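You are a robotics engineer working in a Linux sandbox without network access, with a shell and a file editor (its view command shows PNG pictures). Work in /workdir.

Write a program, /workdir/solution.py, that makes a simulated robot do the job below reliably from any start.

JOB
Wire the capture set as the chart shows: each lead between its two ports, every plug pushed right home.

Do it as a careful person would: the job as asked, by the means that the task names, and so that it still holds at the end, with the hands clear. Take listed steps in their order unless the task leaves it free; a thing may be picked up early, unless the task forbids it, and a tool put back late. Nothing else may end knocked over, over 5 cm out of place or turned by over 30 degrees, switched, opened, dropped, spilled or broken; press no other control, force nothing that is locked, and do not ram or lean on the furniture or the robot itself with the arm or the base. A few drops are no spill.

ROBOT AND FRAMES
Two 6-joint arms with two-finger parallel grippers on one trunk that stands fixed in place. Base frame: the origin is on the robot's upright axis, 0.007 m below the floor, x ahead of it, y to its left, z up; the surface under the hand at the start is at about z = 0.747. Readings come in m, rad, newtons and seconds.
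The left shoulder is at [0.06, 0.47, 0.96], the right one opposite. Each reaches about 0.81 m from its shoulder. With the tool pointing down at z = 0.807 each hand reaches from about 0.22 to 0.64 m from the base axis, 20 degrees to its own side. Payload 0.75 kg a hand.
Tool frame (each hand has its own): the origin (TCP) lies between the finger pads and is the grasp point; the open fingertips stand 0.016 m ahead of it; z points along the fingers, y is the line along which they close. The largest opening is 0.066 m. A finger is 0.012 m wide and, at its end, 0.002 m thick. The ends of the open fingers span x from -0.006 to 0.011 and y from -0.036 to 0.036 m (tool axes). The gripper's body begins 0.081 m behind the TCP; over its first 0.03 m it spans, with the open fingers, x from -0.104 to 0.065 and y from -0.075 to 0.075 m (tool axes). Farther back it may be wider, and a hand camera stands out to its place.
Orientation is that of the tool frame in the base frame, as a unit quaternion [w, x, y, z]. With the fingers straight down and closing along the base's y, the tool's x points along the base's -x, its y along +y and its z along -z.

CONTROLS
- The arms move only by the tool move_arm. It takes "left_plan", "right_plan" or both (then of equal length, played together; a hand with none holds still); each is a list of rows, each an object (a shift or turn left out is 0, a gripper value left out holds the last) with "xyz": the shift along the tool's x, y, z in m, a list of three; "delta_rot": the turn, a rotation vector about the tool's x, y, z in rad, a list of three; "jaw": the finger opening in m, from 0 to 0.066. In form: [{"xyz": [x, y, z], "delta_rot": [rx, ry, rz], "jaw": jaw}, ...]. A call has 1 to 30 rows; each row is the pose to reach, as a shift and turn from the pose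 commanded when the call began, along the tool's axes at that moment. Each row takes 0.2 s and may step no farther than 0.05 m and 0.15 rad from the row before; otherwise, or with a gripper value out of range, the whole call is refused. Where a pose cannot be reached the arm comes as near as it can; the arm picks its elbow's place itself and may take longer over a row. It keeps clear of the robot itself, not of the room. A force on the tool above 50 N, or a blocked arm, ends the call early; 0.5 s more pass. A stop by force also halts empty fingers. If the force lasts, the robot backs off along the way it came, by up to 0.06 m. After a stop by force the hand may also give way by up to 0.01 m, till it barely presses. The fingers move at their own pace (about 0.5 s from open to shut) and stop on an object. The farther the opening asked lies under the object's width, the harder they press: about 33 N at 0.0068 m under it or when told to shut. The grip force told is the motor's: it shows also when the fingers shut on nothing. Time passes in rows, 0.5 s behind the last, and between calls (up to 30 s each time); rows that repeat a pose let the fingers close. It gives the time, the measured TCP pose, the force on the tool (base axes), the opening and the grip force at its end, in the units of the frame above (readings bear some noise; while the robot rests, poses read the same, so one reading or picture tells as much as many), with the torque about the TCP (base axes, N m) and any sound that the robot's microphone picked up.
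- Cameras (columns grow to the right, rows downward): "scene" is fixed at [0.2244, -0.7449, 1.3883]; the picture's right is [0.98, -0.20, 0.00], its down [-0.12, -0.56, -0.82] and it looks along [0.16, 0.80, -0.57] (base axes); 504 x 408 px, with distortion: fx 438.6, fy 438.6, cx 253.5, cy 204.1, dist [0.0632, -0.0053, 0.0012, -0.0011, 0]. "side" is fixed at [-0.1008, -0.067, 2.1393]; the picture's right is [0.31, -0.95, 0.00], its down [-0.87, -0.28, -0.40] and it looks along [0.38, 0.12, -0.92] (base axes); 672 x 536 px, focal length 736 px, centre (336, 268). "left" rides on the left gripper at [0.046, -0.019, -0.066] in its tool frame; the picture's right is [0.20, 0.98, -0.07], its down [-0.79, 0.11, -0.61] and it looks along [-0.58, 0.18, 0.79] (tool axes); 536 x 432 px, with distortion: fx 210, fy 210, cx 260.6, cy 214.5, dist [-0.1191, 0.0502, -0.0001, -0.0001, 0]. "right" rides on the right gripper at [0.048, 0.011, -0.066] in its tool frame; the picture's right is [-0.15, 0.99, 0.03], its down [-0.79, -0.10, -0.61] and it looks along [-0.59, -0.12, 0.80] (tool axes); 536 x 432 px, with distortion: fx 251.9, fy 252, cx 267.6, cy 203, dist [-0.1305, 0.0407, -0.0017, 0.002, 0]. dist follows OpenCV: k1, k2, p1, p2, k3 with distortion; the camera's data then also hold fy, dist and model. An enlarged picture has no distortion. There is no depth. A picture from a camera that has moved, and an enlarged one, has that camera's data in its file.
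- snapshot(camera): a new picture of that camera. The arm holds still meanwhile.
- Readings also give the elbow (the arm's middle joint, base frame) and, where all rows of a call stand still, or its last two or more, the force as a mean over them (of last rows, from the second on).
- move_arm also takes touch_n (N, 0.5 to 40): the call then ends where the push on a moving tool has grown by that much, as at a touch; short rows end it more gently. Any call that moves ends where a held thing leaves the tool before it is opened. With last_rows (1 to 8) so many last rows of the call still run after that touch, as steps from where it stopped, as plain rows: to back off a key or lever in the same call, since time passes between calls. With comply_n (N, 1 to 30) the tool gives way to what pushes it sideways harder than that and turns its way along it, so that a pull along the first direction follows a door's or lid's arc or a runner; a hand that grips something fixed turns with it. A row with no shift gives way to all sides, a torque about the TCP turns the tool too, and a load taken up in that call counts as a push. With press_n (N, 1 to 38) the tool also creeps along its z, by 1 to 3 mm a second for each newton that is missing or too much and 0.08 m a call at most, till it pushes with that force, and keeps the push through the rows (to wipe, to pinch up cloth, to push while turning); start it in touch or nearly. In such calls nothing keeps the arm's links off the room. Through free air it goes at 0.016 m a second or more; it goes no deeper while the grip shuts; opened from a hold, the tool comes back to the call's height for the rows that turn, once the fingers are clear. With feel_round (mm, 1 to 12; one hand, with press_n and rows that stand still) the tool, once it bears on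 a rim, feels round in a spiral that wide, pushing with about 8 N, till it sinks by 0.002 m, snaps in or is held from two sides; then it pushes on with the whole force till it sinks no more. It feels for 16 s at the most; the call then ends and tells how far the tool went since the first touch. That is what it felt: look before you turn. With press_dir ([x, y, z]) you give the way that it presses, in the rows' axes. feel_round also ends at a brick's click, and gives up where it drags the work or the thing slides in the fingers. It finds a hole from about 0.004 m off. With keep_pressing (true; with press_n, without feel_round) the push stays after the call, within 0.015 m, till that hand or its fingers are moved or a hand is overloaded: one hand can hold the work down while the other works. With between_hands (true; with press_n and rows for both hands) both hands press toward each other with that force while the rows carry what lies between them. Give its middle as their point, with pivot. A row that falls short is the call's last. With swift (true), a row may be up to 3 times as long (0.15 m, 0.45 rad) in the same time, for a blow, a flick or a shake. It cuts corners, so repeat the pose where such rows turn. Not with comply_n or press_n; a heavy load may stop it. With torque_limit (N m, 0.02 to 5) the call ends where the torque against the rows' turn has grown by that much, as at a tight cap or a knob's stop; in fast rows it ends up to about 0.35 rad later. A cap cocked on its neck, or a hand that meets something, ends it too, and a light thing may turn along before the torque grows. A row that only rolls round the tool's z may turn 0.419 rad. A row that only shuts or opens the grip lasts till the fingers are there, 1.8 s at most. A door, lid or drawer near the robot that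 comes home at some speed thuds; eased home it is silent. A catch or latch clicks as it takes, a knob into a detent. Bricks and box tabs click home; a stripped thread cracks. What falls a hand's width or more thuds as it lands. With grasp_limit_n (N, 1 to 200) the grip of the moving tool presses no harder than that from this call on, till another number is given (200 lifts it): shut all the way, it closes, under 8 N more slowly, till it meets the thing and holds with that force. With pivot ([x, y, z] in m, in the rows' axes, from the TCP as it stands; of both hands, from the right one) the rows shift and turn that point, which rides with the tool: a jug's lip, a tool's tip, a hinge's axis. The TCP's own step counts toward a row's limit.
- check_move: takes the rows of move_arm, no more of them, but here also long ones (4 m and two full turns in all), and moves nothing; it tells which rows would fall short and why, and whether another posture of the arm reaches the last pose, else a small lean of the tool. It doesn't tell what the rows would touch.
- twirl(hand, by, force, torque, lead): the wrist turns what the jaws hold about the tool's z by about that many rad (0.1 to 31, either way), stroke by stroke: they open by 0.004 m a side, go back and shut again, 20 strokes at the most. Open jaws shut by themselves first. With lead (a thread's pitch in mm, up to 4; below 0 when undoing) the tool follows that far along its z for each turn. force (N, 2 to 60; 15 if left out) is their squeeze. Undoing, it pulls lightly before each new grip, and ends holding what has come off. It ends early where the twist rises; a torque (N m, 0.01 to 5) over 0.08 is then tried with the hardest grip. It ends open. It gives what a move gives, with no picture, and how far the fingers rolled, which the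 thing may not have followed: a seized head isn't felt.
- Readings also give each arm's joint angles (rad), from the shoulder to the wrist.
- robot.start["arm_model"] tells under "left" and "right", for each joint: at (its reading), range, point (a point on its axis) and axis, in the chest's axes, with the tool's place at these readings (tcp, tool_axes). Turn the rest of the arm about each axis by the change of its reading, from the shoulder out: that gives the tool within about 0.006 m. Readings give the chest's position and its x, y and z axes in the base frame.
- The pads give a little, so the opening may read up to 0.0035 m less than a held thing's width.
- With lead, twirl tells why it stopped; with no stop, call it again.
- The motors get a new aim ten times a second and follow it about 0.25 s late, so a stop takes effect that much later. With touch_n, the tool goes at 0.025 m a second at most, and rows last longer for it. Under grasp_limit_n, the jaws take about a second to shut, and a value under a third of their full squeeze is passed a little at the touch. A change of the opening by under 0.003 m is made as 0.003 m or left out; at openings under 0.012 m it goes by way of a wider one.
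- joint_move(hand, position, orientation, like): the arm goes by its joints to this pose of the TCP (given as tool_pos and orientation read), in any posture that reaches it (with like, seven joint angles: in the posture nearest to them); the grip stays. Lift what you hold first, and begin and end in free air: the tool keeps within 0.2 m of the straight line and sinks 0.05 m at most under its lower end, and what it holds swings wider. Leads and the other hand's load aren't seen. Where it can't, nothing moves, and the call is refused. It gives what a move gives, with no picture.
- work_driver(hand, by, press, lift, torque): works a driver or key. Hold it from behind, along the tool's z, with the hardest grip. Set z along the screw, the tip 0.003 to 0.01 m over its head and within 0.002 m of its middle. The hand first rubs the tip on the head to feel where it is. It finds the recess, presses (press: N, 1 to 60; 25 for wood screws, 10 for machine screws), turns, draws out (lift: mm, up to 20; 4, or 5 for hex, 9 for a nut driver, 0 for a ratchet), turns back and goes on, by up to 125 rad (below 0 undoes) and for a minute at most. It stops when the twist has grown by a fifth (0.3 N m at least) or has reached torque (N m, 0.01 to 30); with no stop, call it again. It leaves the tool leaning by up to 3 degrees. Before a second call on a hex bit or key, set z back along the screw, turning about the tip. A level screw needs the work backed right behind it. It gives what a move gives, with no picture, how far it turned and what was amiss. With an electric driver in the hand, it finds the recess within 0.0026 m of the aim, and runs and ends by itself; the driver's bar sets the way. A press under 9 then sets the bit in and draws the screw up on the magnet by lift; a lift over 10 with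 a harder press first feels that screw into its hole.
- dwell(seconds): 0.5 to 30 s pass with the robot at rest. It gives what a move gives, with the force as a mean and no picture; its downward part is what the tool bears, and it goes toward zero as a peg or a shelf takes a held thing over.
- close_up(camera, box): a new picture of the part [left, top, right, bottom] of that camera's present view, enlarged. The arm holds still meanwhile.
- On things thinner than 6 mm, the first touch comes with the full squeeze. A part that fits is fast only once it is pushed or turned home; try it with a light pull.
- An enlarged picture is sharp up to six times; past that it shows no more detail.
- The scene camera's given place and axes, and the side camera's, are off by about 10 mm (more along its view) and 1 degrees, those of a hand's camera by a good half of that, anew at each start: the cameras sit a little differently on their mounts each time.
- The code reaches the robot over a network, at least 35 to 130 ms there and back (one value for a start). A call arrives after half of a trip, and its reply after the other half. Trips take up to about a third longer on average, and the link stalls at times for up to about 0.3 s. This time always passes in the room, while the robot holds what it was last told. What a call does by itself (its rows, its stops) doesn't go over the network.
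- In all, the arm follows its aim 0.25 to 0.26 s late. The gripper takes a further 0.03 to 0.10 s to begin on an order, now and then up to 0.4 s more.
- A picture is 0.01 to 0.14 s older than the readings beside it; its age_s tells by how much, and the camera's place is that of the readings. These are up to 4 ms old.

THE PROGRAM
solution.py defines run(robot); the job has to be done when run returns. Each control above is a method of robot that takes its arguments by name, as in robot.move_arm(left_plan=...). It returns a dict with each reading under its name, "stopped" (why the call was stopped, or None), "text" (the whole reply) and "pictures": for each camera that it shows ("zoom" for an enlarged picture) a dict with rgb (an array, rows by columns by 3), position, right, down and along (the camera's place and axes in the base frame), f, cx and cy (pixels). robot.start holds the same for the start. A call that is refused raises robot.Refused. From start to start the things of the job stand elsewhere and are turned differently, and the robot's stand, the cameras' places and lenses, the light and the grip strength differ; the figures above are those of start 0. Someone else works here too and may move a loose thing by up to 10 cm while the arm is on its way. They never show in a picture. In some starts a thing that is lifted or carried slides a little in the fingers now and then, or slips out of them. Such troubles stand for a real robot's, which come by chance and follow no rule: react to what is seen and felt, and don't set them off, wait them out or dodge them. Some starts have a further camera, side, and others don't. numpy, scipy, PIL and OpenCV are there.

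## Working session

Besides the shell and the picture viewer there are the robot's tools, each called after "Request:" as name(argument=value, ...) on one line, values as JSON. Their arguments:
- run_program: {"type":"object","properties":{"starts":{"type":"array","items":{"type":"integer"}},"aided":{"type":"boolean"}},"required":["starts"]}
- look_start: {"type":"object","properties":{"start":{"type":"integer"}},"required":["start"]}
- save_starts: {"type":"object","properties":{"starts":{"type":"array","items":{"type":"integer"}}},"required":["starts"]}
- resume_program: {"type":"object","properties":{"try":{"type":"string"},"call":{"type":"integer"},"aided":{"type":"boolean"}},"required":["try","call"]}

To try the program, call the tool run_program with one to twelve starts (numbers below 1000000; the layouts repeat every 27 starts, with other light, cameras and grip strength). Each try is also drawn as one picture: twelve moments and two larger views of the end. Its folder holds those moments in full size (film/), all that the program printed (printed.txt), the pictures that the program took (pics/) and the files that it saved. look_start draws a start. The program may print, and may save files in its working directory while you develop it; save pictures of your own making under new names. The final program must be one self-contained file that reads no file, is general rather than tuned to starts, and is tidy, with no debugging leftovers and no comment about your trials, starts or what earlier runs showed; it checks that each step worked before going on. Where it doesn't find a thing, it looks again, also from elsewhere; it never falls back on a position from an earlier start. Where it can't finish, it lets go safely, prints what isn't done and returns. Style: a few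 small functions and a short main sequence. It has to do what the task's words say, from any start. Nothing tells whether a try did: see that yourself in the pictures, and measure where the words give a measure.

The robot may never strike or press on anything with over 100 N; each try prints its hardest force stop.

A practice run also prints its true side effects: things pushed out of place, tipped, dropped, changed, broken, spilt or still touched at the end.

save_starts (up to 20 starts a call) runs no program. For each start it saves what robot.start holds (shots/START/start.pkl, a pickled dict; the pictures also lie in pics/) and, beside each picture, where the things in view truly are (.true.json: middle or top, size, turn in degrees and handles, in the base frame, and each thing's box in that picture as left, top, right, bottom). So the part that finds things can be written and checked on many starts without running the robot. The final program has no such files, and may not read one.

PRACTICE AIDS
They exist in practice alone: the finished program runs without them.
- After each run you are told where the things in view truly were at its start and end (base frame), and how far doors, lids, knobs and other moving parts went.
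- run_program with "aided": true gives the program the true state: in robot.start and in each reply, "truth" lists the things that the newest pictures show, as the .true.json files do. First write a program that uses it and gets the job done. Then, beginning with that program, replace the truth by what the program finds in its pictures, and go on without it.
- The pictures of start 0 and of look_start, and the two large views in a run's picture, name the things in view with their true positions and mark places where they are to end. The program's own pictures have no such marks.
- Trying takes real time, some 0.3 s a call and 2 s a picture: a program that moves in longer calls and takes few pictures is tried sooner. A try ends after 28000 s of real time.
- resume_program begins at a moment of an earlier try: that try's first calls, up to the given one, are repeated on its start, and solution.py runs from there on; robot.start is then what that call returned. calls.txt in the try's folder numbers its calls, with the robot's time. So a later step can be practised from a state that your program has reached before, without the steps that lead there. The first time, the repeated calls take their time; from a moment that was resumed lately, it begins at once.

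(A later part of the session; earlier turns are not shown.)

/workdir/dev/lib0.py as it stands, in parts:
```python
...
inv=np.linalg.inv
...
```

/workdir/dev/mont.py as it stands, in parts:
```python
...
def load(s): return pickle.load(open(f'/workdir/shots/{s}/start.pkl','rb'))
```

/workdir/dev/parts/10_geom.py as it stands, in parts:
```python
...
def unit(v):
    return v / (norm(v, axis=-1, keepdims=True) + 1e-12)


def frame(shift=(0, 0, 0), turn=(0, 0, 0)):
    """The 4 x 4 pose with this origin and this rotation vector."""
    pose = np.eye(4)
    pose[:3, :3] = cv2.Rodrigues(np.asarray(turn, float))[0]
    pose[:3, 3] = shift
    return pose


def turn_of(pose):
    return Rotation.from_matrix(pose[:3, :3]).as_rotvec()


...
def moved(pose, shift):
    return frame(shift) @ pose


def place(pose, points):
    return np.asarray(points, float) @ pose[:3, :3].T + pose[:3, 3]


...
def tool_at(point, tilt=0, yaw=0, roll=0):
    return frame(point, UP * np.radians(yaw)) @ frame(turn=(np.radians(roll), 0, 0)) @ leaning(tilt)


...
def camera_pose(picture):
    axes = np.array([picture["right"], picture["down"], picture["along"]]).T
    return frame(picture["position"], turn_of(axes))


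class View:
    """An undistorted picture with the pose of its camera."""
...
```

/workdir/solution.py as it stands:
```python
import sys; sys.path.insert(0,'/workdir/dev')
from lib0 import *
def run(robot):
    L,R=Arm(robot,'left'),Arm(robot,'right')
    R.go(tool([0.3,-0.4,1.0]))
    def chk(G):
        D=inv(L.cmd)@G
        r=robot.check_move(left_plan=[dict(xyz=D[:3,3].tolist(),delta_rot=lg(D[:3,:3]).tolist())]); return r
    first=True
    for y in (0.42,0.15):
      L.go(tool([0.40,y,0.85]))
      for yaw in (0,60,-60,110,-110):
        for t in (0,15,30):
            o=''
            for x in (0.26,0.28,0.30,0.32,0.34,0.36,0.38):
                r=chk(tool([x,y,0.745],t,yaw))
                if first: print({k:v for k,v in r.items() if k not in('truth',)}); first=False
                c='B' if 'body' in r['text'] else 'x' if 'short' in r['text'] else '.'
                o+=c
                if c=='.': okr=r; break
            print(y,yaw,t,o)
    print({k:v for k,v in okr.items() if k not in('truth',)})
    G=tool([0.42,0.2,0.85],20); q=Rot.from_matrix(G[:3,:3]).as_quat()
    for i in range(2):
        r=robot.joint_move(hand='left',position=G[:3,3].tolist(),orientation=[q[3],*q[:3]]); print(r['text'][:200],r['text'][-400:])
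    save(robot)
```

```bash
cd /workdir/dev; cat > parts/00_head.py <<'E'
"""Wire the capture set: each lead between its two ports, every plug pushed home."""

import itertools
from collections import namedtuple

import cv2
import numpy as np
from scipy import ndimage
from scipy.spatial.transform import Rotation


class Trouble(Exception):
    """A step did not work."""


E
cat > parts/20_arm.py <<'E'
# ---------------------------------------------------------------- arms

JOINTS = [0, 1, 3, 4, 5, 6]                                     # the model's third joint is a blank
STIFFNESS = np.array([200, 200, 200, 40, 200, 40.0])            # N m / rad
FRICTION_LAG = np.array([[-3, -30, -9, -12, -7, -2], [3, 9, 10, 0, 5, 9]]) / 1000   # rad, turning down / up
OPEN = 0.066
WHOLE = (0, 0, 536, 432)


class Chain:
    """Kinematics of one arm, kept to the postures with the wrist bent downwards."""

    def __init__(self, start, name):
        model, chest = start["arm_model"][name], np.array(start["chest position"])
        self.rest = np.array(model["at"])[JOINTS]
        self.points = np.array(model["point"])[JOINTS] + chest
        self.axes = unit(np.array(model["axis"])[JOINTS])
        self.tool = frame(model["tcp"] + chest, turn_of(np.array(model["tool_axes"]).T))
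        self.limits = np.array(model["range"])[JOINTS] + [0.03, -0.03]
        self.limits[2, 0], self.limits[3], self.limits[4, 0] = 0.12, (-1.8, 1.8), 0.2

    def forward(self, q):
        """The tool's pose and the Jacobian at these joint angles."""
        pose, axes, points = np.eye(4), [], []
        for axis, point, angle in zip(self.axes, self.points, q - self.rest):
            axes.append(pose[:3, :3] @ axis)
            points.append(place(pose, point))
            joint = frame(turn=axis * angle)
            joint[:3, 3] = point - joint[:3, :3] @ point
            pose = pose @ joint
        pose = pose @ self.tool
        return pose, np.hstack([np.cross(axes, pose[:3, 3] - points), axes]).T

    def pose(self, q):
        return self.forward(q)[0]

    def angles(self, goal, q, limited=True):
        """The joint angles near q for this pose, or None if it is out of reach."""
        if limited and place(goal, (0, 0, -0.2))[0] < 0.19:
            return None                                         # the wrist would meet the robot's body
        for _ in range(40):
            pose, jacobian = self.forward(q)
            miss = np.r_[goal[:3, 3] - pose[:3, 3], turn_of(goal[:3, :3] @ pose[:3, :3].T)]
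            if np.abs(miss).max() < 1e-5:
                return q
            step = np.linalg.solve(jacobian.T @ jacobian + 1e-5 * np.eye(6), jacobian.T @ miss)
            q = q + step * min(1, 0.3 / np.abs(step).max())
            if limited:
                q = np.clip(q, *self.limits.T)
        return None if limited else q


def between(start, goal, step, turn_step):
    """Evenly spaced poses on the straight way, the goal included."""
    shift, turn = goal[:3, 3] - start[:3, 3], turn_of(inv(start) @ goal)
    count = int(max(norm(shift) / step, norm(turn) / turn_step)) + 1
    return [moved(start @ frame(turn=turn * t), shift * t) for t in np.arange(1, count + 1) / count]


class Arm:
    """One arm with its camera. Poses are true ones: the readings, corrected by the calibration."""

    def __init__(self, robot, name):
        self.robot, self.name = robot, name
        self.side = 1 if name == "left" else -1
        self.chain = Chain(robot.start, name)
        self.offsets = np.zeros(6)                              # true joint angles less the read ones
        self.lag = FRICTION_LAG.copy()
        self.take(robot.start)
        self.command = self.chain.pose(self.read)
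        self.told_mount = inv(self.command) @ camera_pose(robot.start["pictures"][name])
        self.mount = self.told_mount
        self.lens = robot.start["pictures"][name]

    def take(self, reply):
        w, *xyz = reply[self.name + "_orientation"]
        pose = frame(reply[self.name + "_tool_pos"], Rotation.from_quat([*xyz, w]).as_rotvec())
        self.read = self.chain.angles(pose, np.array(reply[self.name + "_joint angles"])[JOINTS], False)
        self.force = np.array(reply[self.name + "_force"])
        self.width = reply[self.name + "_width"]
        self.reply = reply

    @property
    def q(self):
        return self.read + self.offsets

    @property
    def pose(self):
        return self.chain.pose(self.q)

    def reaches(self, goal):
        return self.solve(goal, self.chain.rest) is not None

    def solve(self, goal, near):
        q = self.chain.angles(goal, near)
        inside = q is not None and np.abs(np.clip(q - self.offsets, *self.chain.limits.T) - q + self.offsets)[[1, 5]].max() < 1e-6
        return q if inside else None

    def send(self, commands, jaw=None):
        """Play these commanded joint angles, a row each."""
        poses = [self.command]
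        for q in commands:
            poses += between(poses[-1], self.chain.pose(q), 0.045, 0.14)
        for first in range(1, len(poses), 30):
            steps = [inv(self.command) @ pose for pose in poses[first:first + 30]]
            rows = [{"xyz": step[:3, 3].tolist(), "delta_rot": turn_of(step).tolist()} for step in steps]
            if jaw is not None:
                rows[0]["jaw"] = float(jaw)
            self.take(self.robot.move_arm(**{self.name + "_plan": rows}))
            self.command = self.command @ steps[-1]
            if self.reply["stopped"] or "out of reach" in self.reply["text"]:
                self.command = self.chain.pose(self.read)
                raise Trouble(f"the {self.name} arm stopped: {self.reply['stopped'] or 'out of reach'}")

    def follow(self, path, jaw=None, push=(0, 0, 0)):
        """Run through true joint angles, leading each joint by its friction and by what the push needs."""
        path = np.array(path)
        way, commands, turned_at = np.zeros(6), [], self.q
        for before, q in zip([self.q, *path], path):
            now = np.where(np.abs(q - before) > 1e-4, np.sign(q - before), way)
            turned_at, way = np.where(now == way, turned_at, before), now
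            lead = self.lag.mean(0) + way * (self.lag[1] - self.lag[0]) / 2
            commands.append(q - self.offsets + lead + self.chain.forward(q)[1][:3].T @ push / STIFFNESS)
        self.send(commands + commands[-1:], jaw)
        trail = commands[-1] - self.read
        for j in np.flatnonzero((np.abs(path[-1] - turned_at) > 0.02) & (np.abs(trail - lead) < 0.025)):
            if not np.any(push):
                self.lag[int(way[j] > 0), j] += 0.35 * (trail[j] - lead[j])

    def line(self, goals, step=0.025, start=None):
        """Joint angles along straight lines through these poses, or None where the arm can't follow."""
        path = [self.q if start is None else start]
        for goal in goals:
            for pose in between(self.chain.pose(path[-1]), goal, step, 0.1):
                path.append(self.solve(pose, path[-1]))
                if path[-1] is None:
                    return None
        return path[1:]

    def move(self, *goals, step=0.025, **how):
        path = self.line(goals, step)
        if path is None:
            raise Trouble(f"the {self.name} arm can't go that way")
        self.follow(path, **how)

    def swing(self, goal, jaw=None):
        """Go by the joints, which is clear of the wrist's dead point; for free air."""
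        q = self.solve(goal, self.chain.rest)
        if q is None:
            raise Trouble(f"the {self.name} arm can't reach there")
        count = len(between(self.pose, goal, 0.035, 0.11))
        self.follow(np.linspace(self.q, q, count + 1)[1:], jaw)

    def grip(self, jaw):
        """Move the fingers, with every joint at ease."""
        self.send([self.read + self.lag.mean(0)] * 4, jaw)

    def camera(self, read, offsets):
        return self.chain.pose(read + offsets) @ self.mount

    def look(self, box=WHOLE):
        reply = self.robot.close_up(camera=self.name, box=[int(edge) for edge in box])
        view = View(reply["pictures"]["zoom"])
        view.arm = self
        view.read = self.read = self.chain.angles(view.pose @ inv(self.told_mount), self.read, False)
        view.pose = self.camera(view.read, self.offsets)
        return view

    def look_at(self, point, radius):
        """An enlarged picture of what lies within this radius of the point."""
        lens, local = self.lens, place(inv(self.pose @ self.mount), point)
        matrix = np.array([[lens["f"], 0, lens["cx"]], [0, lens["f"], lens["cy"]], [0, 0, 1]])
        dist = np.array(lens.get("dist", np.zeros(5)), float)
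        middle = cv2.projectPoints(local[None], np.zeros(3), np.zeros(3), matrix, dist)[0].ravel()
        size = np.array(WHOLE[2:])
        half = size * np.clip(lens["f"] * radius / max(local[2], 0.01) / size[1], 1 / 12, 1 / 2)
        middle = np.clip(middle, half, size - half)
        return self.look([*(middle - half), *(middle + half)])


E
cat > build.py <<'E'
import glob,sys
src=''.join(open(f).read() for f in sorted(glob.glob('/workdir/dev/parts/*.py'))).rstrip()+'\n'
open('/workdir/dev/core.py','w').write(src)
if len(sys.argv)>1:
    if sys.argv[1]=='final': open('/workdir/solution.py','w').write(src)
    else: open('/workdir/solution.py','w').write(src+'\n'+open('/workdir/dev/rec.py').read()+'\n'+open(sys.argv[1]).read())
E
cat > rec.py <<'E'
import pickle, time
np.set_printoptions(precision=1,suppress=True,linewidth=200)
class Rec:
    """dev only: records every call"""
    def __init__(s,robot):
        s._r=robot; s.start=robot.start; s.Refused=robot.Refused; s.f=open('calls.pkl','wb'); pickle.dump(robot.start,s.f); s.n=0; s.truth=robot.start.get('truth')
    def __getattr__(s,name):
        def call(**kw):
            r=getattr(s._r,name)(**kw); s.n+=1
            if r.get('truth') and r['pictures']: s.truth=r['truth']
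            lite=dict(r); lite['pictures']={k:{a:b for a,b in p.items() if a!='rgb'} for k,p in r['pictures'].items()}
            pickle.dump((name,kw,lite),s.f); s.f.flush()
            if name!='close_up':
                extra=[l for l in r['text'].split('\n') if not l.startswith(('left_','right_','chest','clock','stops so far')) and 'joints allow' not in l]
                if extra: print('   [%d]'%s.n,extra)
            return r
        return call
E
cat > replay.py <<'E'
import pickle,glob,cv2,numpy as np
def rundir(k):
    if isinstance(k,int): return sorted(glob.glob('/workdir/runs/*'))[k]
    return sorted(glob.glob('/workdir/runs/'+k))[-1]
def calls(d):
    f=open(d+'/calls.pkl','rb'); start=pickle.load(f); L=[]
    pics=sorted((p for p in glob.glob(d+'/pics/*.png') if not p.split('/')[-1].startswith('000_')),key=lambda p:int(p.split('/')[-1].split('_')[0])); k=0
    while True:
        try: c=pickle.load(f)
        except Exception: break
        for p in c[2]['pictures'].values(): p['file']=pics[k] if k<len(pics) else None; k+=1
        L.append(c)
    return start,L
def withrgb(r):
    r=dict(r); r['pictures']={k:dict(p,rgb=cv2.imread(p['file'])[...,::-1].copy()) for k,p in r['pictures'].items()}; return r
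class End(BaseException): pass
class Replay:
    """Feeds the recorded replies back. loose: moves jump to the state before the next picture."""
    class Refused(Exception): pass
    def __init__(s,d,loose=True): s.start,s.L=calls(d); s.n=0; s.loose=loose; s.last=s.start; s.truth=s.start.get('truth')
    def __getattr__(s,name):
        def call(**kw):
            if s.n>=len(s.L): raise End()
            if s.L[s.n][0]!=name:
                if not s.loose: raise End()
                if name!='close_up': return s.last
                while s.L[s.n][0]!=name:
                    s.last=s.L[s.n][2]; s.n+=1
                    if s.n>=len(s.L): raise End()
            r=s.L[s.n][2]; s.n+=1
            if 'clock' in r: s.last=r
            if r.get('truth') and r['pictures']: s.truth=r['truth']
            return withrgb(r)
        return call
E
cat > exp1.py <<'E'
def run(robot):
    robot=Rec(robot)
    L,R=Arm(robot,'left'),Arm(robot,'right')
    R.swing(tool_at([0.33,-0.30,0.98]))
    for a,y,ys in ((L,0.24,(0.42,0.24,0.08)),(R,-0.14,(-0.05,-0.25))):
        a.swing(tool_at([0.35,y,0.92],35)); a.look()
        for yy in ys:
            a.swing(tool_at([0.36,yy,0.92],-12)); a.look()
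        a.swing(tool_at([0.37,y,0.84],0)); a.look([130,80,410,306])
        a.grip(0.035); a.look([130,80,410,306]); a.grip(OPEN)
        a.swing(tool_at([0.33,0.4*a.side,0.98]))
        print(a.lag*1000)
E
python3 build.py exp1.py
```

```text
(no output)
```

Request:
run_program(starts=[1,2,6,12,13,17], aided=true)

```text
start 1: the program ran to its end; ended at 33 s after 27 calls; force stops 0; side effects: none; picture: runs/009_start1/film.png
truly, at the start (base frame, m): black lead middle [0.284, 0.356, 0.733]; black plug middle [0.391, 0.385, 0.736], turned -105.0 degrees; black plug middle [0.362, 0.279, 0.736], turned -105.0 degrees; white lead middle [0.263, 0.109, 0.732]; white plug middle [0.316, 0.208, 0.734], turned -60.0 degrees; white plug middle [0.377, 0.105, 0.735], turned -59.0 degrees; orange lead middle [0.346, 0.033, 0.734]; orange plug middle [0.468, 0.128, 0.735], turned -96.0 degrees; orange plug middle [0.44, -0.09, 0.734], turned -97.0 degrees; blue lead middle [0.314, -0.028, 0.733]; blue plug middle [0.429, -0.011, 0.737], turned -111.0 degrees; blue plug middle [0.381, -0.121, 0.737], turned -113.0 degrees; wiring chart middle [0.677, 0.443, 0.898], turned -84.0 degrees; tea tray leaflet middle [0.735, -0.049, 0.861], turned 96.0 degrees
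truly, at the end (base frame, m): black lead middle [0.284, 0.356, 0.733]; black plug middle [0.391, 0.385, 0.736], turned -105.0 degrees; black plug middle [0.362, 0.279, 0.736], turned -105.0 degrees; white lead middle [0.263, 0.109, 0.732]; white plug middle [0.316, 0.208, 0.734], turned -60.0 degrees; white plug middle [0.377, 0.105, 0.735], turned -59.0 degrees; orange lead middle [0.346, 0.033, 0.734]; orange plug middle [0.468, 0.128, 0.735], turned -96.0 degrees; orange plug middle [0.44, -0.09, 0.734], turned -97.0 degrees; blue lead middle [0.314, -0.028, 0.733]; blue plug middle [0.429, -0.011, 0.737], turned -111.0 degrees; blue plug middle [0.381, -0.121, 0.737], turned -113.0 degrees; wiring chart middle [0.677, 0.443, 0.898], turned -84.0 degrees
[[ -3.1 -22.8  -3.6  -4.7  -5.8  -2.8]
 [  2.7   5.6   9.1   2.4   1.9   4.1]]
[[  4.4 -16.6  -7.7  -7.5  -1.8   8.4]
 [  3.5  13.6   1.4   0.3   7.4   6.2]]

start 2: the program ran to its end; ended at 33 s after 27 calls; force stops 0; side effects: none; picture: runs/009_start2/film.png
truly, at the start (base frame, m): black lead middle [0.302, 0.327, 0.747]; black plug middle [0.391, 0.391, 0.751], turned -84.0 degrees; black plug middle [0.402, 0.282, 0.751], turned -84.0 degrees; white lead middle [0.351, 0.224, 0.747]; white plug middle [0.468, 0.245, 0.749], turned -117.0 degrees; white plug middle [0.414, 0.138, 0.75], turned -117.0 degrees; orange lead middle [0.279, -0.039, 0.747]; orange plug middle [0.401, 0.056, 0.75], turned -97.0 degrees; orange plug middle [0.372, -0.162, 0.749], turned -97.0 degrees; blue lead middle [0.253, -0.224, 0.748]; blue plug middle [0.368, -0.212, 0.752], turned -115.0 degrees; blue plug middle [0.317, -0.321, 0.752], turned -115.0 degrees; tea tray leaflet middle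 [0.683, -0.212, 0.877], turned 84.0 degrees; wiring chart middle [0.732, 0.298, 0.9], turned -95.0 degrees
truly, at the end (base frame, m): black lead middle [0.302, 0.327, 0.747]; black plug middle [0.391, 0.391, 0.751], turned -84.0 degrees; black plug middle [0.402, 0.282, 0.751], turned -84.0 degrees; white lead middle [0.351, 0.224, 0.747]; white plug middle [0.468, 0.245, 0.749], turned -117.0 degrees; white plug middle [0.414, 0.138, 0.75], turned -117.0 degrees; orange lead middle [0.279, -0.039, 0.747]; orange plug middle [0.401, 0.056, 0.75], turned -97.0 degrees; orange plug middle [0.372, -0.162, 0.749], turned -97.0 degrees; blue lead middle [0.253, -0.224, 0.748]; blue plug middle [0.368, -0.212, 0.752], turned -115.0 degrees; blue plug middle [0.317, -0.321, 0.752], turned -115.0 degrees; wiring chart middle [0.732, 0.298, 0.9], turned -95.0 degrees; tea tray leaflet middle [0.683, -0.212, 0.877], turned 84.0 degrees
[[ -2.6 -23.6 -13.1  -9.   -6.5  -0.1]
 [  2.3  10.6  10.7   1.7   4.7   7.3]]
[[ -0.4 -15.9 -11.6  -6.3  -3.1   3.7]
 [  1.7  15.9   1.2   3.    7.4   4.3]]

start 6: the program ran to its end; ended at 34 s after 27 calls; force stops 0; side effects: none; picture: runs/009_start6/film.png
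truly, at the start (base frame, m): black lead middle [0.394, 0.429, 0.739]; black plug middle [0.501, 0.402, 0.743], turned -134.0 degrees; black plug middle [0.424, 0.323, 0.743], turned -134.0 degrees; white lead middle [0.306, 0.208, 0.739]; white plug middle [0.416, 0.237, 0.741], turned -107.0 degrees; white plug middle [0.381, 0.122, 0.742], turned -107.0 degrees; orange lead middle [0.319, -0.013, 0.74]; orange plug middle [0.455, 0.062, 0.742], turned -107.0 degrees; orange plug middle [0.392, -0.149, 0.741], turned -107.0 degrees; blue lead middle [0.306, -0.102, 0.739]; blue plug middle [0.421, -0.098, 0.743], turned -119.0 degrees; blue plug middle [0.363, -0.203, 0.743], turned -119.0 degrees; wiring chart middle [0.742, 0.3, 0.897], turned -97.0 degrees
truly, at the end (base frame, m): black lead middle [0.394, 0.429, 0.739]; black plug middle [0.501, 0.402, 0.743], turned -134.0 degrees; black plug middle [0.424, 0.323, 0.743], turned -134.0 degrees; white lead middle [0.306, 0.208, 0.739]; white plug middle [0.416, 0.237, 0.741], turned -107.0 degrees; white plug middle [0.381, 0.122, 0.742], turned -107.0 degrees; orange lead middle [0.319, -0.013, 0.74]; orange plug middle [0.455, 0.062, 0.742], turned -107.0 degrees; orange plug middle [0.392, -0.149, 0.741], turned -107.0 degrees; blue lead middle [0.306, -0.102, 0.739]; blue plug middle [0.421, -0.098, 0.743], turned -119.0 degrees; blue plug middle [0.363, -0.203, 0.743], turned -119.0 degrees; wiring chart middle [0.742, 0.3, 0.897], turned -97.0 degrees; tea tray leaflet middle [0.682, -0.193, 0.877], turned 83.0 degrees
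[[  0.  -21.8 -15.2 -11.7  -7.7   2.6]
 [  1.3  15.6   6.8   0.8  10.2   6.2]]
[[  2.3 -24.7  -1.2 -11.5  -5.8   6. ]
 [  1.8   5.3   7.8  -0.2   6.3   8.2]]

start 12: the program ran to its end; ended at 32 s after 27 calls; force stops 0; side effects: none; picture: runs/009_start12/film.png
truly, at the start (base frame, m): black lead middle [0.437, 0.321, 0.738]; black plug middle [0.539, 0.364, 0.742], turned -98.0 degrees; black plug middle [0.525, 0.254, 0.742], turned -97.0 degrees; white lead middle [0.331, 0.128, 0.739]; white plug middle [0.427, 0.181, 0.741], turned -94.0 degrees; white plug middle [0.427, 0.065, 0.741], turned -93.0 degrees; orange lead middle [0.391, 0.118, 0.738]; orange plug middle [0.535, 0.175, 0.741], turned -113.0 degrees; orange plug middle [0.446, -0.026, 0.74], turned -115.0 degrees; blue lead middle [0.309, -0.212, 0.738]; blue plug middle [0.417, -0.171, 0.742], turned -101.0 degrees; blue plug middle [0.395, -0.289, 0.742], turned -100.0 degrees
truly, at the end (base frame, m): black lead middle [0.437, 0.321, 0.738]; black plug middle [0.539, 0.364, 0.742], turned -98.0 degrees; black plug middle [0.525, 0.254, 0.742], turned -97.0 degrees; white lead middle [0.331, 0.128, 0.739]; white plug middle [0.427, 0.181, 0.741], turned -94.0 degrees; white plug middle [0.427, 0.065, 0.741], turned -93.0 degrees; orange lead middle [0.391, 0.118, 0.738]; orange plug middle [0.535, 0.175, 0.741], turned -113.0 degrees; orange plug middle [0.446, -0.026, 0.74], turned -115.0 degrees; blue lead middle [0.309, -0.212, 0.738]; blue plug middle [0.417, -0.171, 0.742], turned -101.0 degrees; blue plug middle [0.395, -0.289, 0.742], turned -100.0 degrees
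[[ -2.9 -22.3  -7.6  -7.   -7.3  -1.8]
 [  1.8  11.1   4.9   2.2   6.2   2.2]]
[[ -0.1 -16.5  -7.1 -12.9  -7.9   3.5]
 [  4.4  16.7   0.4  -0.7   7.5  10. ]]

start 13: the program ran to its end; ended at 32 s after 27 calls; force stops 0; side effects: none; picture: runs/009_start13/film.png
truly, at the start (base frame, m): black lead middle [0.291, 0.444, 0.738]; black plug middle [0.369, 0.522, 0.742], turned -75.0 degrees; black plug middle [0.397, 0.416, 0.742], turned -75.0 degrees; white lead middle [0.293, 0.22, 0.738]; white plug middle [0.381, 0.29, 0.74], turned -83.0 degrees; white plug middle [0.396, 0.171, 0.741], turned -83.0 degrees; orange lead middle [0.266, 0.015, 0.738]; orange plug middle [0.39, 0.108, 0.741], turned -99.0 degrees; orange plug middle [0.356, -0.109, 0.74], turned -99.0 degrees; blue lead middle [0.258, -0.18, 0.738]; blue plug middle [0.374, -0.18, 0.742], turned -121.0 degrees; blue plug middle [0.312, -0.282, 0.742], turned -121.0 degrees; wiring chart middle [0.661, 0.382, 0.894], turned -91.0 degrees; tea tray leaflet middle [0.663, -0.113, 0.87], turned 89.0 degrees
truly, at the end (base frame, m): black lead middle [0.291, 0.444, 0.738]; black plug middle [0.369, 0.522, 0.742], turned -75.0 degrees; black plug middle [0.397, 0.416, 0.742], turned -75.0 degrees; white lead middle [0.293, 0.22, 0.738]; white plug middle [0.381, 0.29, 0.74], turned -83.0 degrees; white plug middle [0.396, 0.171, 0.741], turned -83.0 degrees; orange lead middle [0.266, 0.015, 0.738]; orange plug middle [0.39, 0.108, 0.741], turned -99.0 degrees; orange plug middle [0.356, -0.109, 0.74], turned -99.0 degrees; blue lead middle [0.258, -0.18, 0.738]; blue plug middle [0.374, -0.18, 0.742], turned -121.0 degrees; blue plug middle [0.312, -0.282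, 0.742], turned -121.0 degrees; wiring chart middle [0.661, 0.382, 0.894], turned -91.0 degrees
[[ -3.7 -25.2  -7.2  -3.5  -7.   -3.9]
 [  1.5   8.6   9.1   6.9   5.5  -1.7]]
[[  2.3 -17.  -10.4  -9.8  -4.5   5.6]
 [  3.8  15.4   2.7   0.9  10.5   6.8]]

start 17: the program ran to its end; ended at 31 s after 27 calls; force stops 0; side effects: none; picture: runs/009_start17/film.png
truly, at the start (base frame, m): black lead middle [0.322, 0.322, 0.742]; black plug middle [0.356, 0.428, 0.743], turned -49.0 degrees; black plug middle [0.428, 0.345, 0.743], turned -48.0 degrees; white lead middle [0.286, 0.211, 0.74]; white plug middle [0.383, 0.236, 0.743], turned -117.0 degrees; white plug middle [0.373, 0.14, 0.742], turned -97.0 degrees; orange lead middle [0.347, 0.013, 0.739]; orange plug middle [0.457, 0.143, 0.742], turned -91.0 degrees; orange plug middle [0.453, -0.077, 0.742], turned -91.0 degrees; blue lead middle [0.314, -0.189, 0.74]; blue plug middle [0.429, -0.179, 0.744], turned -116.0 degrees; blue plug middle [0.376, -0.287, 0.744], turned -116.0 degrees; wiring chart middle [0.674, 0.397, 0.897], turned -81.0 degrees; tea tray leaflet middle [0.733, -0.085, 0.864], turned 100.0 degrees
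truly, at the end (base frame, m): black lead middle [0.322, 0.322, 0.742]; black plug middle [0.356, 0.428, 0.743], turned -49.0 degrees; black plug middle [0.428, 0.345, 0.743], turned -48.0 degrees; white lead middle [0.286, 0.211, 0.74]; white plug middle [0.383, 0.236, 0.743], turned -117.0 degrees; white plug middle [0.373, 0.14, 0.742], turned -97.0 degrees; orange lead middle [0.347, 0.013, 0.739]; orange plug middle [0.457, 0.143, 0.742], turned -91.0 degrees; orange plug middle [0.453, -0.077, 0.742], turned -91.0 degrees; blue lead middle [0.314, -0.189, 0.74]; blue plug middle [0.429, -0.179, 0.744], turned -116.0 degrees; blue plug middle [0.376, -0.287, 0.744], turned -116.0 degrees; wiring chart middle [0.674, 0.397, 0.897], turned -81.0 degrees
[[ -3.9 -21.6  -7.9   0.3  -6.9  -4.7]
 [  2.9   9.4   6.1   2.6   3.1   3.5]]
[[  3.6 -17.3  -9.9  -8.6  -1.6   5.8]
 [  2.9  15.    2.9  -0.2   6.6   4.4]]
```

```bash
cd /workdir && ls && ls dev dev/parts runs && cat dev/parts/00_head.py dev/parts/10_geom.py dev/parts/20_arm.py
```

```text
dev
pics
runs
shots
solution.py
start0
view
dev:
__pycache__
an1.py
an2.py
an3.py
an4.py
an5.py
an6.py
an7.py
build.py
core.py
exp1.py
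fing.pkl
last.py
lib0.py
mont.py
parts
rec.py
replay.py
sfm.py
sfm_0_left.pkl
sfm_0_right.pkl
sfm_26_left.pkl
sfm_26_right.pkl
sfm_8_left.pkl
sfm_8_right.pkl
tr.py

dev/parts:
00_head.py
10_geom.py
20_arm.py

runs:
003_start0
004_start0
004_start26
004_start8
005_start0
006_start0
008_start0
009_start1
009_start12
009_start13
009_start17
009_start2
009_start6
"""Wire the capture set: each lead between its two ports, every plug pushed home."""

import itertools
from collections import namedtuple

import cv2
import numpy as np
from scipy import ndimage
from scipy.spatial.transform import Rotation


class Trouble(Exception):
    """A step did not work."""


# ---------------------------------------------------------------- geometry

UP = np.array([0.0, 0.0, 1.0])
inv = np.linalg.inv
norm = np.linalg.norm


def unit(v):
    return v / (norm(v, axis=-1, keepdims=True) + 1e-12)


def frame(shift=(0, 0, 0), turn=(0, 0, 0)):
    """The 4 x 4 pose with this origin and this rotation vector."""
    pose = np.eye(4)
    pose[:3, :3] = cv2.Rodrigues(np.asarray(turn, float))[0]
    pose[:3, 3] = shift
    return pose


def turn_of(pose):
    return Rotation.from_matrix(pose[:3, :3]).as_rotvec()


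def heading(pose):
    return np.arctan2(pose[1, 0], pose[0, 0])


def moved(pose, shift):
    return frame(shift) @ pose


def place(pose, points):
    return np.asarray(points, float) @ pose[:3, :3].T + pose[:3, 3]


def leaning(tilt):
    """The tool in a level frame: fingers down, their tips swung ahead by tilt degrees."""
    return frame(turn=(0, np.pi - np.radians(tilt), 0))


def tool_at(point, tilt=0, yaw=0, roll=0):
    return frame(point, UP * np.radians(yaw)) @ frame(turn=(np.radians(roll), 0, 0)) @ leaning(tilt)


def pieces(corners, length):
    """A polyline cut into short segments, as an array n x 2 x 3."""
    out = []
    for a, b in zip(np.array(corners[:-1], float), np.array(corners[1:], float)):
        stops = np.linspace(a, b, max(2, round(norm(b - a) / length) + 1))
        out.append(np.stack([stops[:-1], stops[1:]], 1))
    return np.concatenate(out)


def grid(*axes):
    return np.stack(np.meshgrid(*axes, indexing="ij"), -1)


def solve(residuals, spread, start=None, rounds=4):
    """Robust Gauss-Newton: residuals come in sigmas, spread is the prior sigma of each unknown."""
    spread = np.asarray(spread, float)
    x = np.zeros(len(spread)) if start is None else start / spread
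    for k in range(rounds):
        r = residuals(x * spread)
        slopes = np.array([residuals((x + d) * spread) - r for d in np.eye(len(x)) * 1e-4]).T * 1e4
        step = np.zeros(len(x))
        for tolerance in (20, 6, 2, 2) if k == 0 else (2, 2):
            weighed = slopes.T / (1 + ((r + slopes @ step) / tolerance) ** 2)
            step = -np.linalg.solve(weighed @ slopes + np.eye(len(x)), weighed @ r + x)
        x = x + step
    return x * spread


# ---------------------------------------------------------------- pictures

def lookup(image, pixels, outside=np.nan):
    """The image's values at pixel places, for an array of places of any shape."""
    flat = pixels.reshape(-1, 2).astype(np.float32)
    padded = np.resize(flat, (len(flat) // 1024 + 1, 1024, 2))
    values = cv2.remap(image, padded, None, cv2.INTER_LINEAR, borderValue=(outside,) * 4)
    return values.reshape(-1, *image.shape[2:])[:len(flat)].reshape(pixels.shape[:-1] + image.shape[2:])


def blur(image, sigma):
    return cv2.GaussianBlur(image, (0, 0), sigma)


def camera_pose(picture):
    axes = np.array([picture["right"], picture["down"], picture["along"]]).T
    return frame(picture["position"], turn_of(axes))


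class View:
    """An undistorted picture with the pose of its camera."""

    def __init__(self, picture):
        self.rgb = picture["rgb"].astype(np.float32)
        self.grey = self.rgb.mean(2)
        self.pose = camera_pose(picture)
        self.focal = picture["f"]
        self.centre = np.array([picture["cx"], picture["cy"]])

    def pixels(self, points, pose=None):
        local = place(inv(self.pose if pose is None else pose), points)
        return local[..., :2] / np.maximum(local[..., 2:], 1e-4) * self.focal + self.centre


def edge_normals(ends):
    along = unit(ends[..., 1, :] - ends[..., 0, :])
    return np.stack([along[..., 1], -along[..., 0]], -1)


def edge_steps(image, ends, gap=1.0):
    """The change of the image across segments (pixel ends): its value on their left less that on their right."""
    middle, normal = ends.mean(-2), edge_normals(ends) * gap
    return np.nan_to_num(lookup(image, middle + normal) - lookup(image, middle - normal))


def fit_edges(image, outline, spread, start, reaches):
    """Pull the segments outline(x), bright on their left, onto the image's edges; gives x and who found one."""
    x, image = start, blur(image, 0.7)
    for reach in reaches:
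        ends = outline(x)
        normal = edge_normals(ends)
        offsets = np.arange(-reach, reach + 0.01, 0.125)
        steps = edge_steps(image, ends + offsets[:, None, None, None] * normal[:, None])
        steps = ndimage.gaussian_filter1d(steps, 4, axis=0)
        best = (steps * np.exp(-0.5 * (offsets / (2 * reach)) ** 2)[:, None]).argmax(0)
        seen = (steps.max(0) > 1.5) & (np.abs(offsets[best]) < reach - 0.1)
        found = ends.mean(1) + offsets[best, None] * normal

        def misses(x):
            return ((outline(x).mean(1) - found) * normal).sum(1) * seen / 0.3

        x = solve(misses, spread, x, 2)
    return x, seen & (np.abs(misses(x)) < 3)


# ---------------------------------------------------------------- arms

JOINTS = [0, 1, 3, 4, 5, 6]                                     # the model's third joint is a blank
STIFFNESS = np.array([200, 200, 200, 40, 200, 40.0])            # N m / rad
FRICTION_LAG = np.array([[-3, -30, -9, -12, -7, -2], [3, 9, 10, 0, 5, 9]]) / 1000   # rad, turning down / up
OPEN = 0.066
WHOLE = (0, 0, 536, 432)


class Chain:
    """Kinematics of one arm, kept to the postures with the wrist bent downwards."""

    def __init__(self, start, name):
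        model, chest = start["arm_model"][name], np.array(start["chest position"])
        self.rest = np.array(model["at"])[JOINTS]
        self.points = np.array(model["point"])[JOINTS] + chest
        self.axes = unit(np.array(model["axis"])[JOINTS])
        self.tool = frame(model["tcp"] + chest, turn_of(np.array(model["tool_axes"]).T))
        self.limits = np.array(model["range"])[JOINTS] + [0.03, -0.03]
        self.limits[2, 0], self.limits[3], self.limits[4, 0] = 0.12, (-1.8, 1.8), 0.2

    def forward(self, q):
        """The tool's pose and the Jacobian at these joint angles."""
        pose, axes, points = np.eye(4), [], []
        for axis, point, angle in zip(self.axes, self.points, q - self.rest):
            axes.append(pose[:3, :3] @ axis)
            points.append(place(pose, point))
            joint = frame(turn=axis * angle)
            joint[:3, 3] = point - joint[:3, :3] @ point
            pose = pose @ joint
        pose = pose @ self.tool
        return pose, np.hstack([np.cross(axes, pose[:3, 3] - points), axes]).T

    def pose(self, q):
        return self.forward(q)[0]

    def angles(self, goal, q, limited=True):
        """The joint angles near q for this pose, or None if it is out of reach."""
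        if limited and place(goal, (0, 0, -0.2))[0] < 0.19:
            return None                                         # the wrist would meet the robot's body
        for _ in range(40):
            pose, jacobian = self.forward(q)
            miss = np.r_[goal[:3, 3] - pose[:3, 3], turn_of(goal[:3, :3] @ pose[:3, :3].T)]
            if np.abs(miss).max() < 1e-5:
                return q
            step = np.linalg.solve(jacobian.T @ jacobian + 1e-5 * np.eye(6), jacobian.T @ miss)
            q = q + step * min(1, 0.3 / np.abs(step).max())
            if limited:
                q = np.clip(q, *self.limits.T)
        return None if limited else q


def between(start, goal, step, turn_step):
    """Evenly spaced poses on the straight way, the goal included."""
    shift, turn = goal[:3, 3] - start[:3, 3], turn_of(inv(start) @ goal)
    count = int(max(norm(shift) / step, norm(turn) / turn_step)) + 1
    return [moved(start @ frame(turn=turn * t), shift * t) for t in np.arange(1, count + 1) / count]


class Arm:
    """One arm with its camera. Poses are true ones: the readings, corrected by the calibration."""

    def __init__(self, robot, name):
        self.robot, self.name = robot, name
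        self.side = 1 if name == "left" else -1
        self.chain = Chain(robot.start, name)
        self.offsets = np.zeros(6)                              # true joint angles less the read ones
        self.lag = FRICTION_LAG.copy()
        self.take(robot.start)
        self.command = self.chain.pose(self.read)
        self.told_mount = inv(self.command) @ camera_pose(robot.start["pictures"][name])
        self.mount = self.told_mount
        self.lens = robot.start["pictures"][name]

    def take(self, reply):
        w, *xyz = reply[self.name + "_orientation"]
        pose = frame(reply[self.name + "_tool_pos"], Rotation.from_quat([*xyz, w]).as_rotvec())
        self.read = self.chain.angles(pose, np.array(reply[self.name + "_joint angles"])[JOINTS], False)
        self.force = np.array(reply[self.name + "_force"])
        self.width = reply[self.name + "_width"]
        self.reply = reply

    @property
    def q(self):
        return self.read + self.offsets

    @property
    def pose(self):
        return self.chain.pose(self.q)

    def reaches(self, goal):
        return self.solve(goal, self.chain.rest) is not None

    def solve(self, goal, near):
        q = self.chain.angles(goal, near)
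        inside = q is not None and np.abs(np.clip(q - self.offsets, *self.chain.limits.T) - q + self.offsets)[[1, 5]].max() < 1e-6
        return q if inside else None

    def send(self, commands, jaw=None):
        """Play these commanded joint angles, a row each."""
        poses = [self.command]
        for q in commands:
            poses += between(poses[-1], self.chain.pose(q), 0.045, 0.14)
        for first in range(1, len(poses), 30):
            steps = [inv(self.command) @ pose for pose in poses[first:first + 30]]
            rows = [{"xyz": step[:3, 3].tolist(), "delta_rot": turn_of(step).tolist()} for step in steps]
            if jaw is not None:
                rows[0]["jaw"] = float(jaw)
            self.take(self.robot.move_arm(**{self.name + "_plan": rows}))
            self.command = self.command @ steps[-1]
            if self.reply["stopped"] or "out of reach" in self.reply["text"]:
                self.command = self.chain.pose(self.read)
                raise Trouble(f"the {self.name} arm stopped: {self.reply['stopped'] or 'out of reach'}")

    def follow(self, path, jaw=None, push=(0, 0, 0)):
        """Run through true joint angles, leading each joint by its friction and by what the push needs."""
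        path = np.array(path)
        way, commands, turned_at = np.zeros(6), [], self.q
        for before, q in zip([self.q, *path], path):
            now = np.where(np.abs(q - before) > 1e-4, np.sign(q - before), way)
            turned_at, way = np.where(now == way, turned_at, before), now
            lead = self.lag.mean(0) + way * (self.lag[1] - self.lag[0]) / 2
            commands.append(q - self.offsets + lead + self.chain.forward(q)[1][:3].T @ push / STIFFNESS)
        self.send(commands + commands[-1:], jaw)
        trail = commands[-1] - self.read
        for j in np.flatnonzero((np.abs(path[-1] - turned_at) > 0.02) & (np.abs(trail - lead) < 0.025)):
            if not np.any(push):
                self.lag[int(way[j] > 0), j] += 0.35 * (trail[j] - lead[j])

    def line(self, goals, step=0.025, start=None):
        """Joint angles along straight lines through these poses, or None where the arm can't follow."""
        path = [self.q if start is None else start]
        for goal in goals:
            for pose in between(self.chain.pose(path[-1]), goal, step, 0.1):
                path.append(self.solve(pose, path[-1]))
                if path[-1] is None:
                    return None
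        return path[1:]

    def move(self, *goals, step=0.025, **how):
        path = self.line(goals, step)
        if path is None:
            raise Trouble(f"the {self.name} arm can't go that way")
        self.follow(path, **how)

    def swing(self, goal, jaw=None):
        """Go by the joints, which is clear of the wrist's dead point; for free air."""
        q = self.solve(goal, self.chain.rest)
        if q is None:
            raise Trouble(f"the {self.name} arm can't reach there")
        count = len(between(self.pose, goal, 0.035, 0.11))
        self.follow(np.linspace(self.q, q, count + 1)[1:], jaw)

    def grip(self, jaw):
        """Move the fingers, with every joint at ease."""
        self.send([self.read + self.lag.mean(0)] * 4, jaw)

    def camera(self, read, offsets):
        return self.chain.pose(read + offsets) @ self.mount

    def look(self, box=WHOLE):
        reply = self.robot.close_up(camera=self.name, box=[int(edge) for edge in box])
        view = View(reply["pictures"]["zoom"])
        view.arm = self
        view.read = self.read = self.chain.angles(view.pose @ inv(self.told_mount), self.read, False)
        view.pose = self.camera(view.read, self.offsets)
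        return view

    def look_at(self, point, radius):
        """An enlarged picture of what lies within this radius of the point."""
        lens, local = self.lens, place(inv(self.pose @ self.mount), point)
        matrix = np.array([[lens["f"], 0, lens["cx"]], [0, lens["f"], lens["cy"]], [0, 0, 1]])
        dist = np.array(lens.get("dist", np.zeros(5)), float)
        middle = cv2.projectPoints(local[None], np.zeros(3), np.zeros(3), matrix, dist)[0].ravel()
        size = np.array(WHOLE[2:])
        half = size * np.clip(lens["f"] * radius / max(local[2], 0.01) / size[1], 1 / 12, 1 / 2)
        middle = np.clip(middle, half, size - half)
        return self.look([*(middle - half), *(middle + half)])
```

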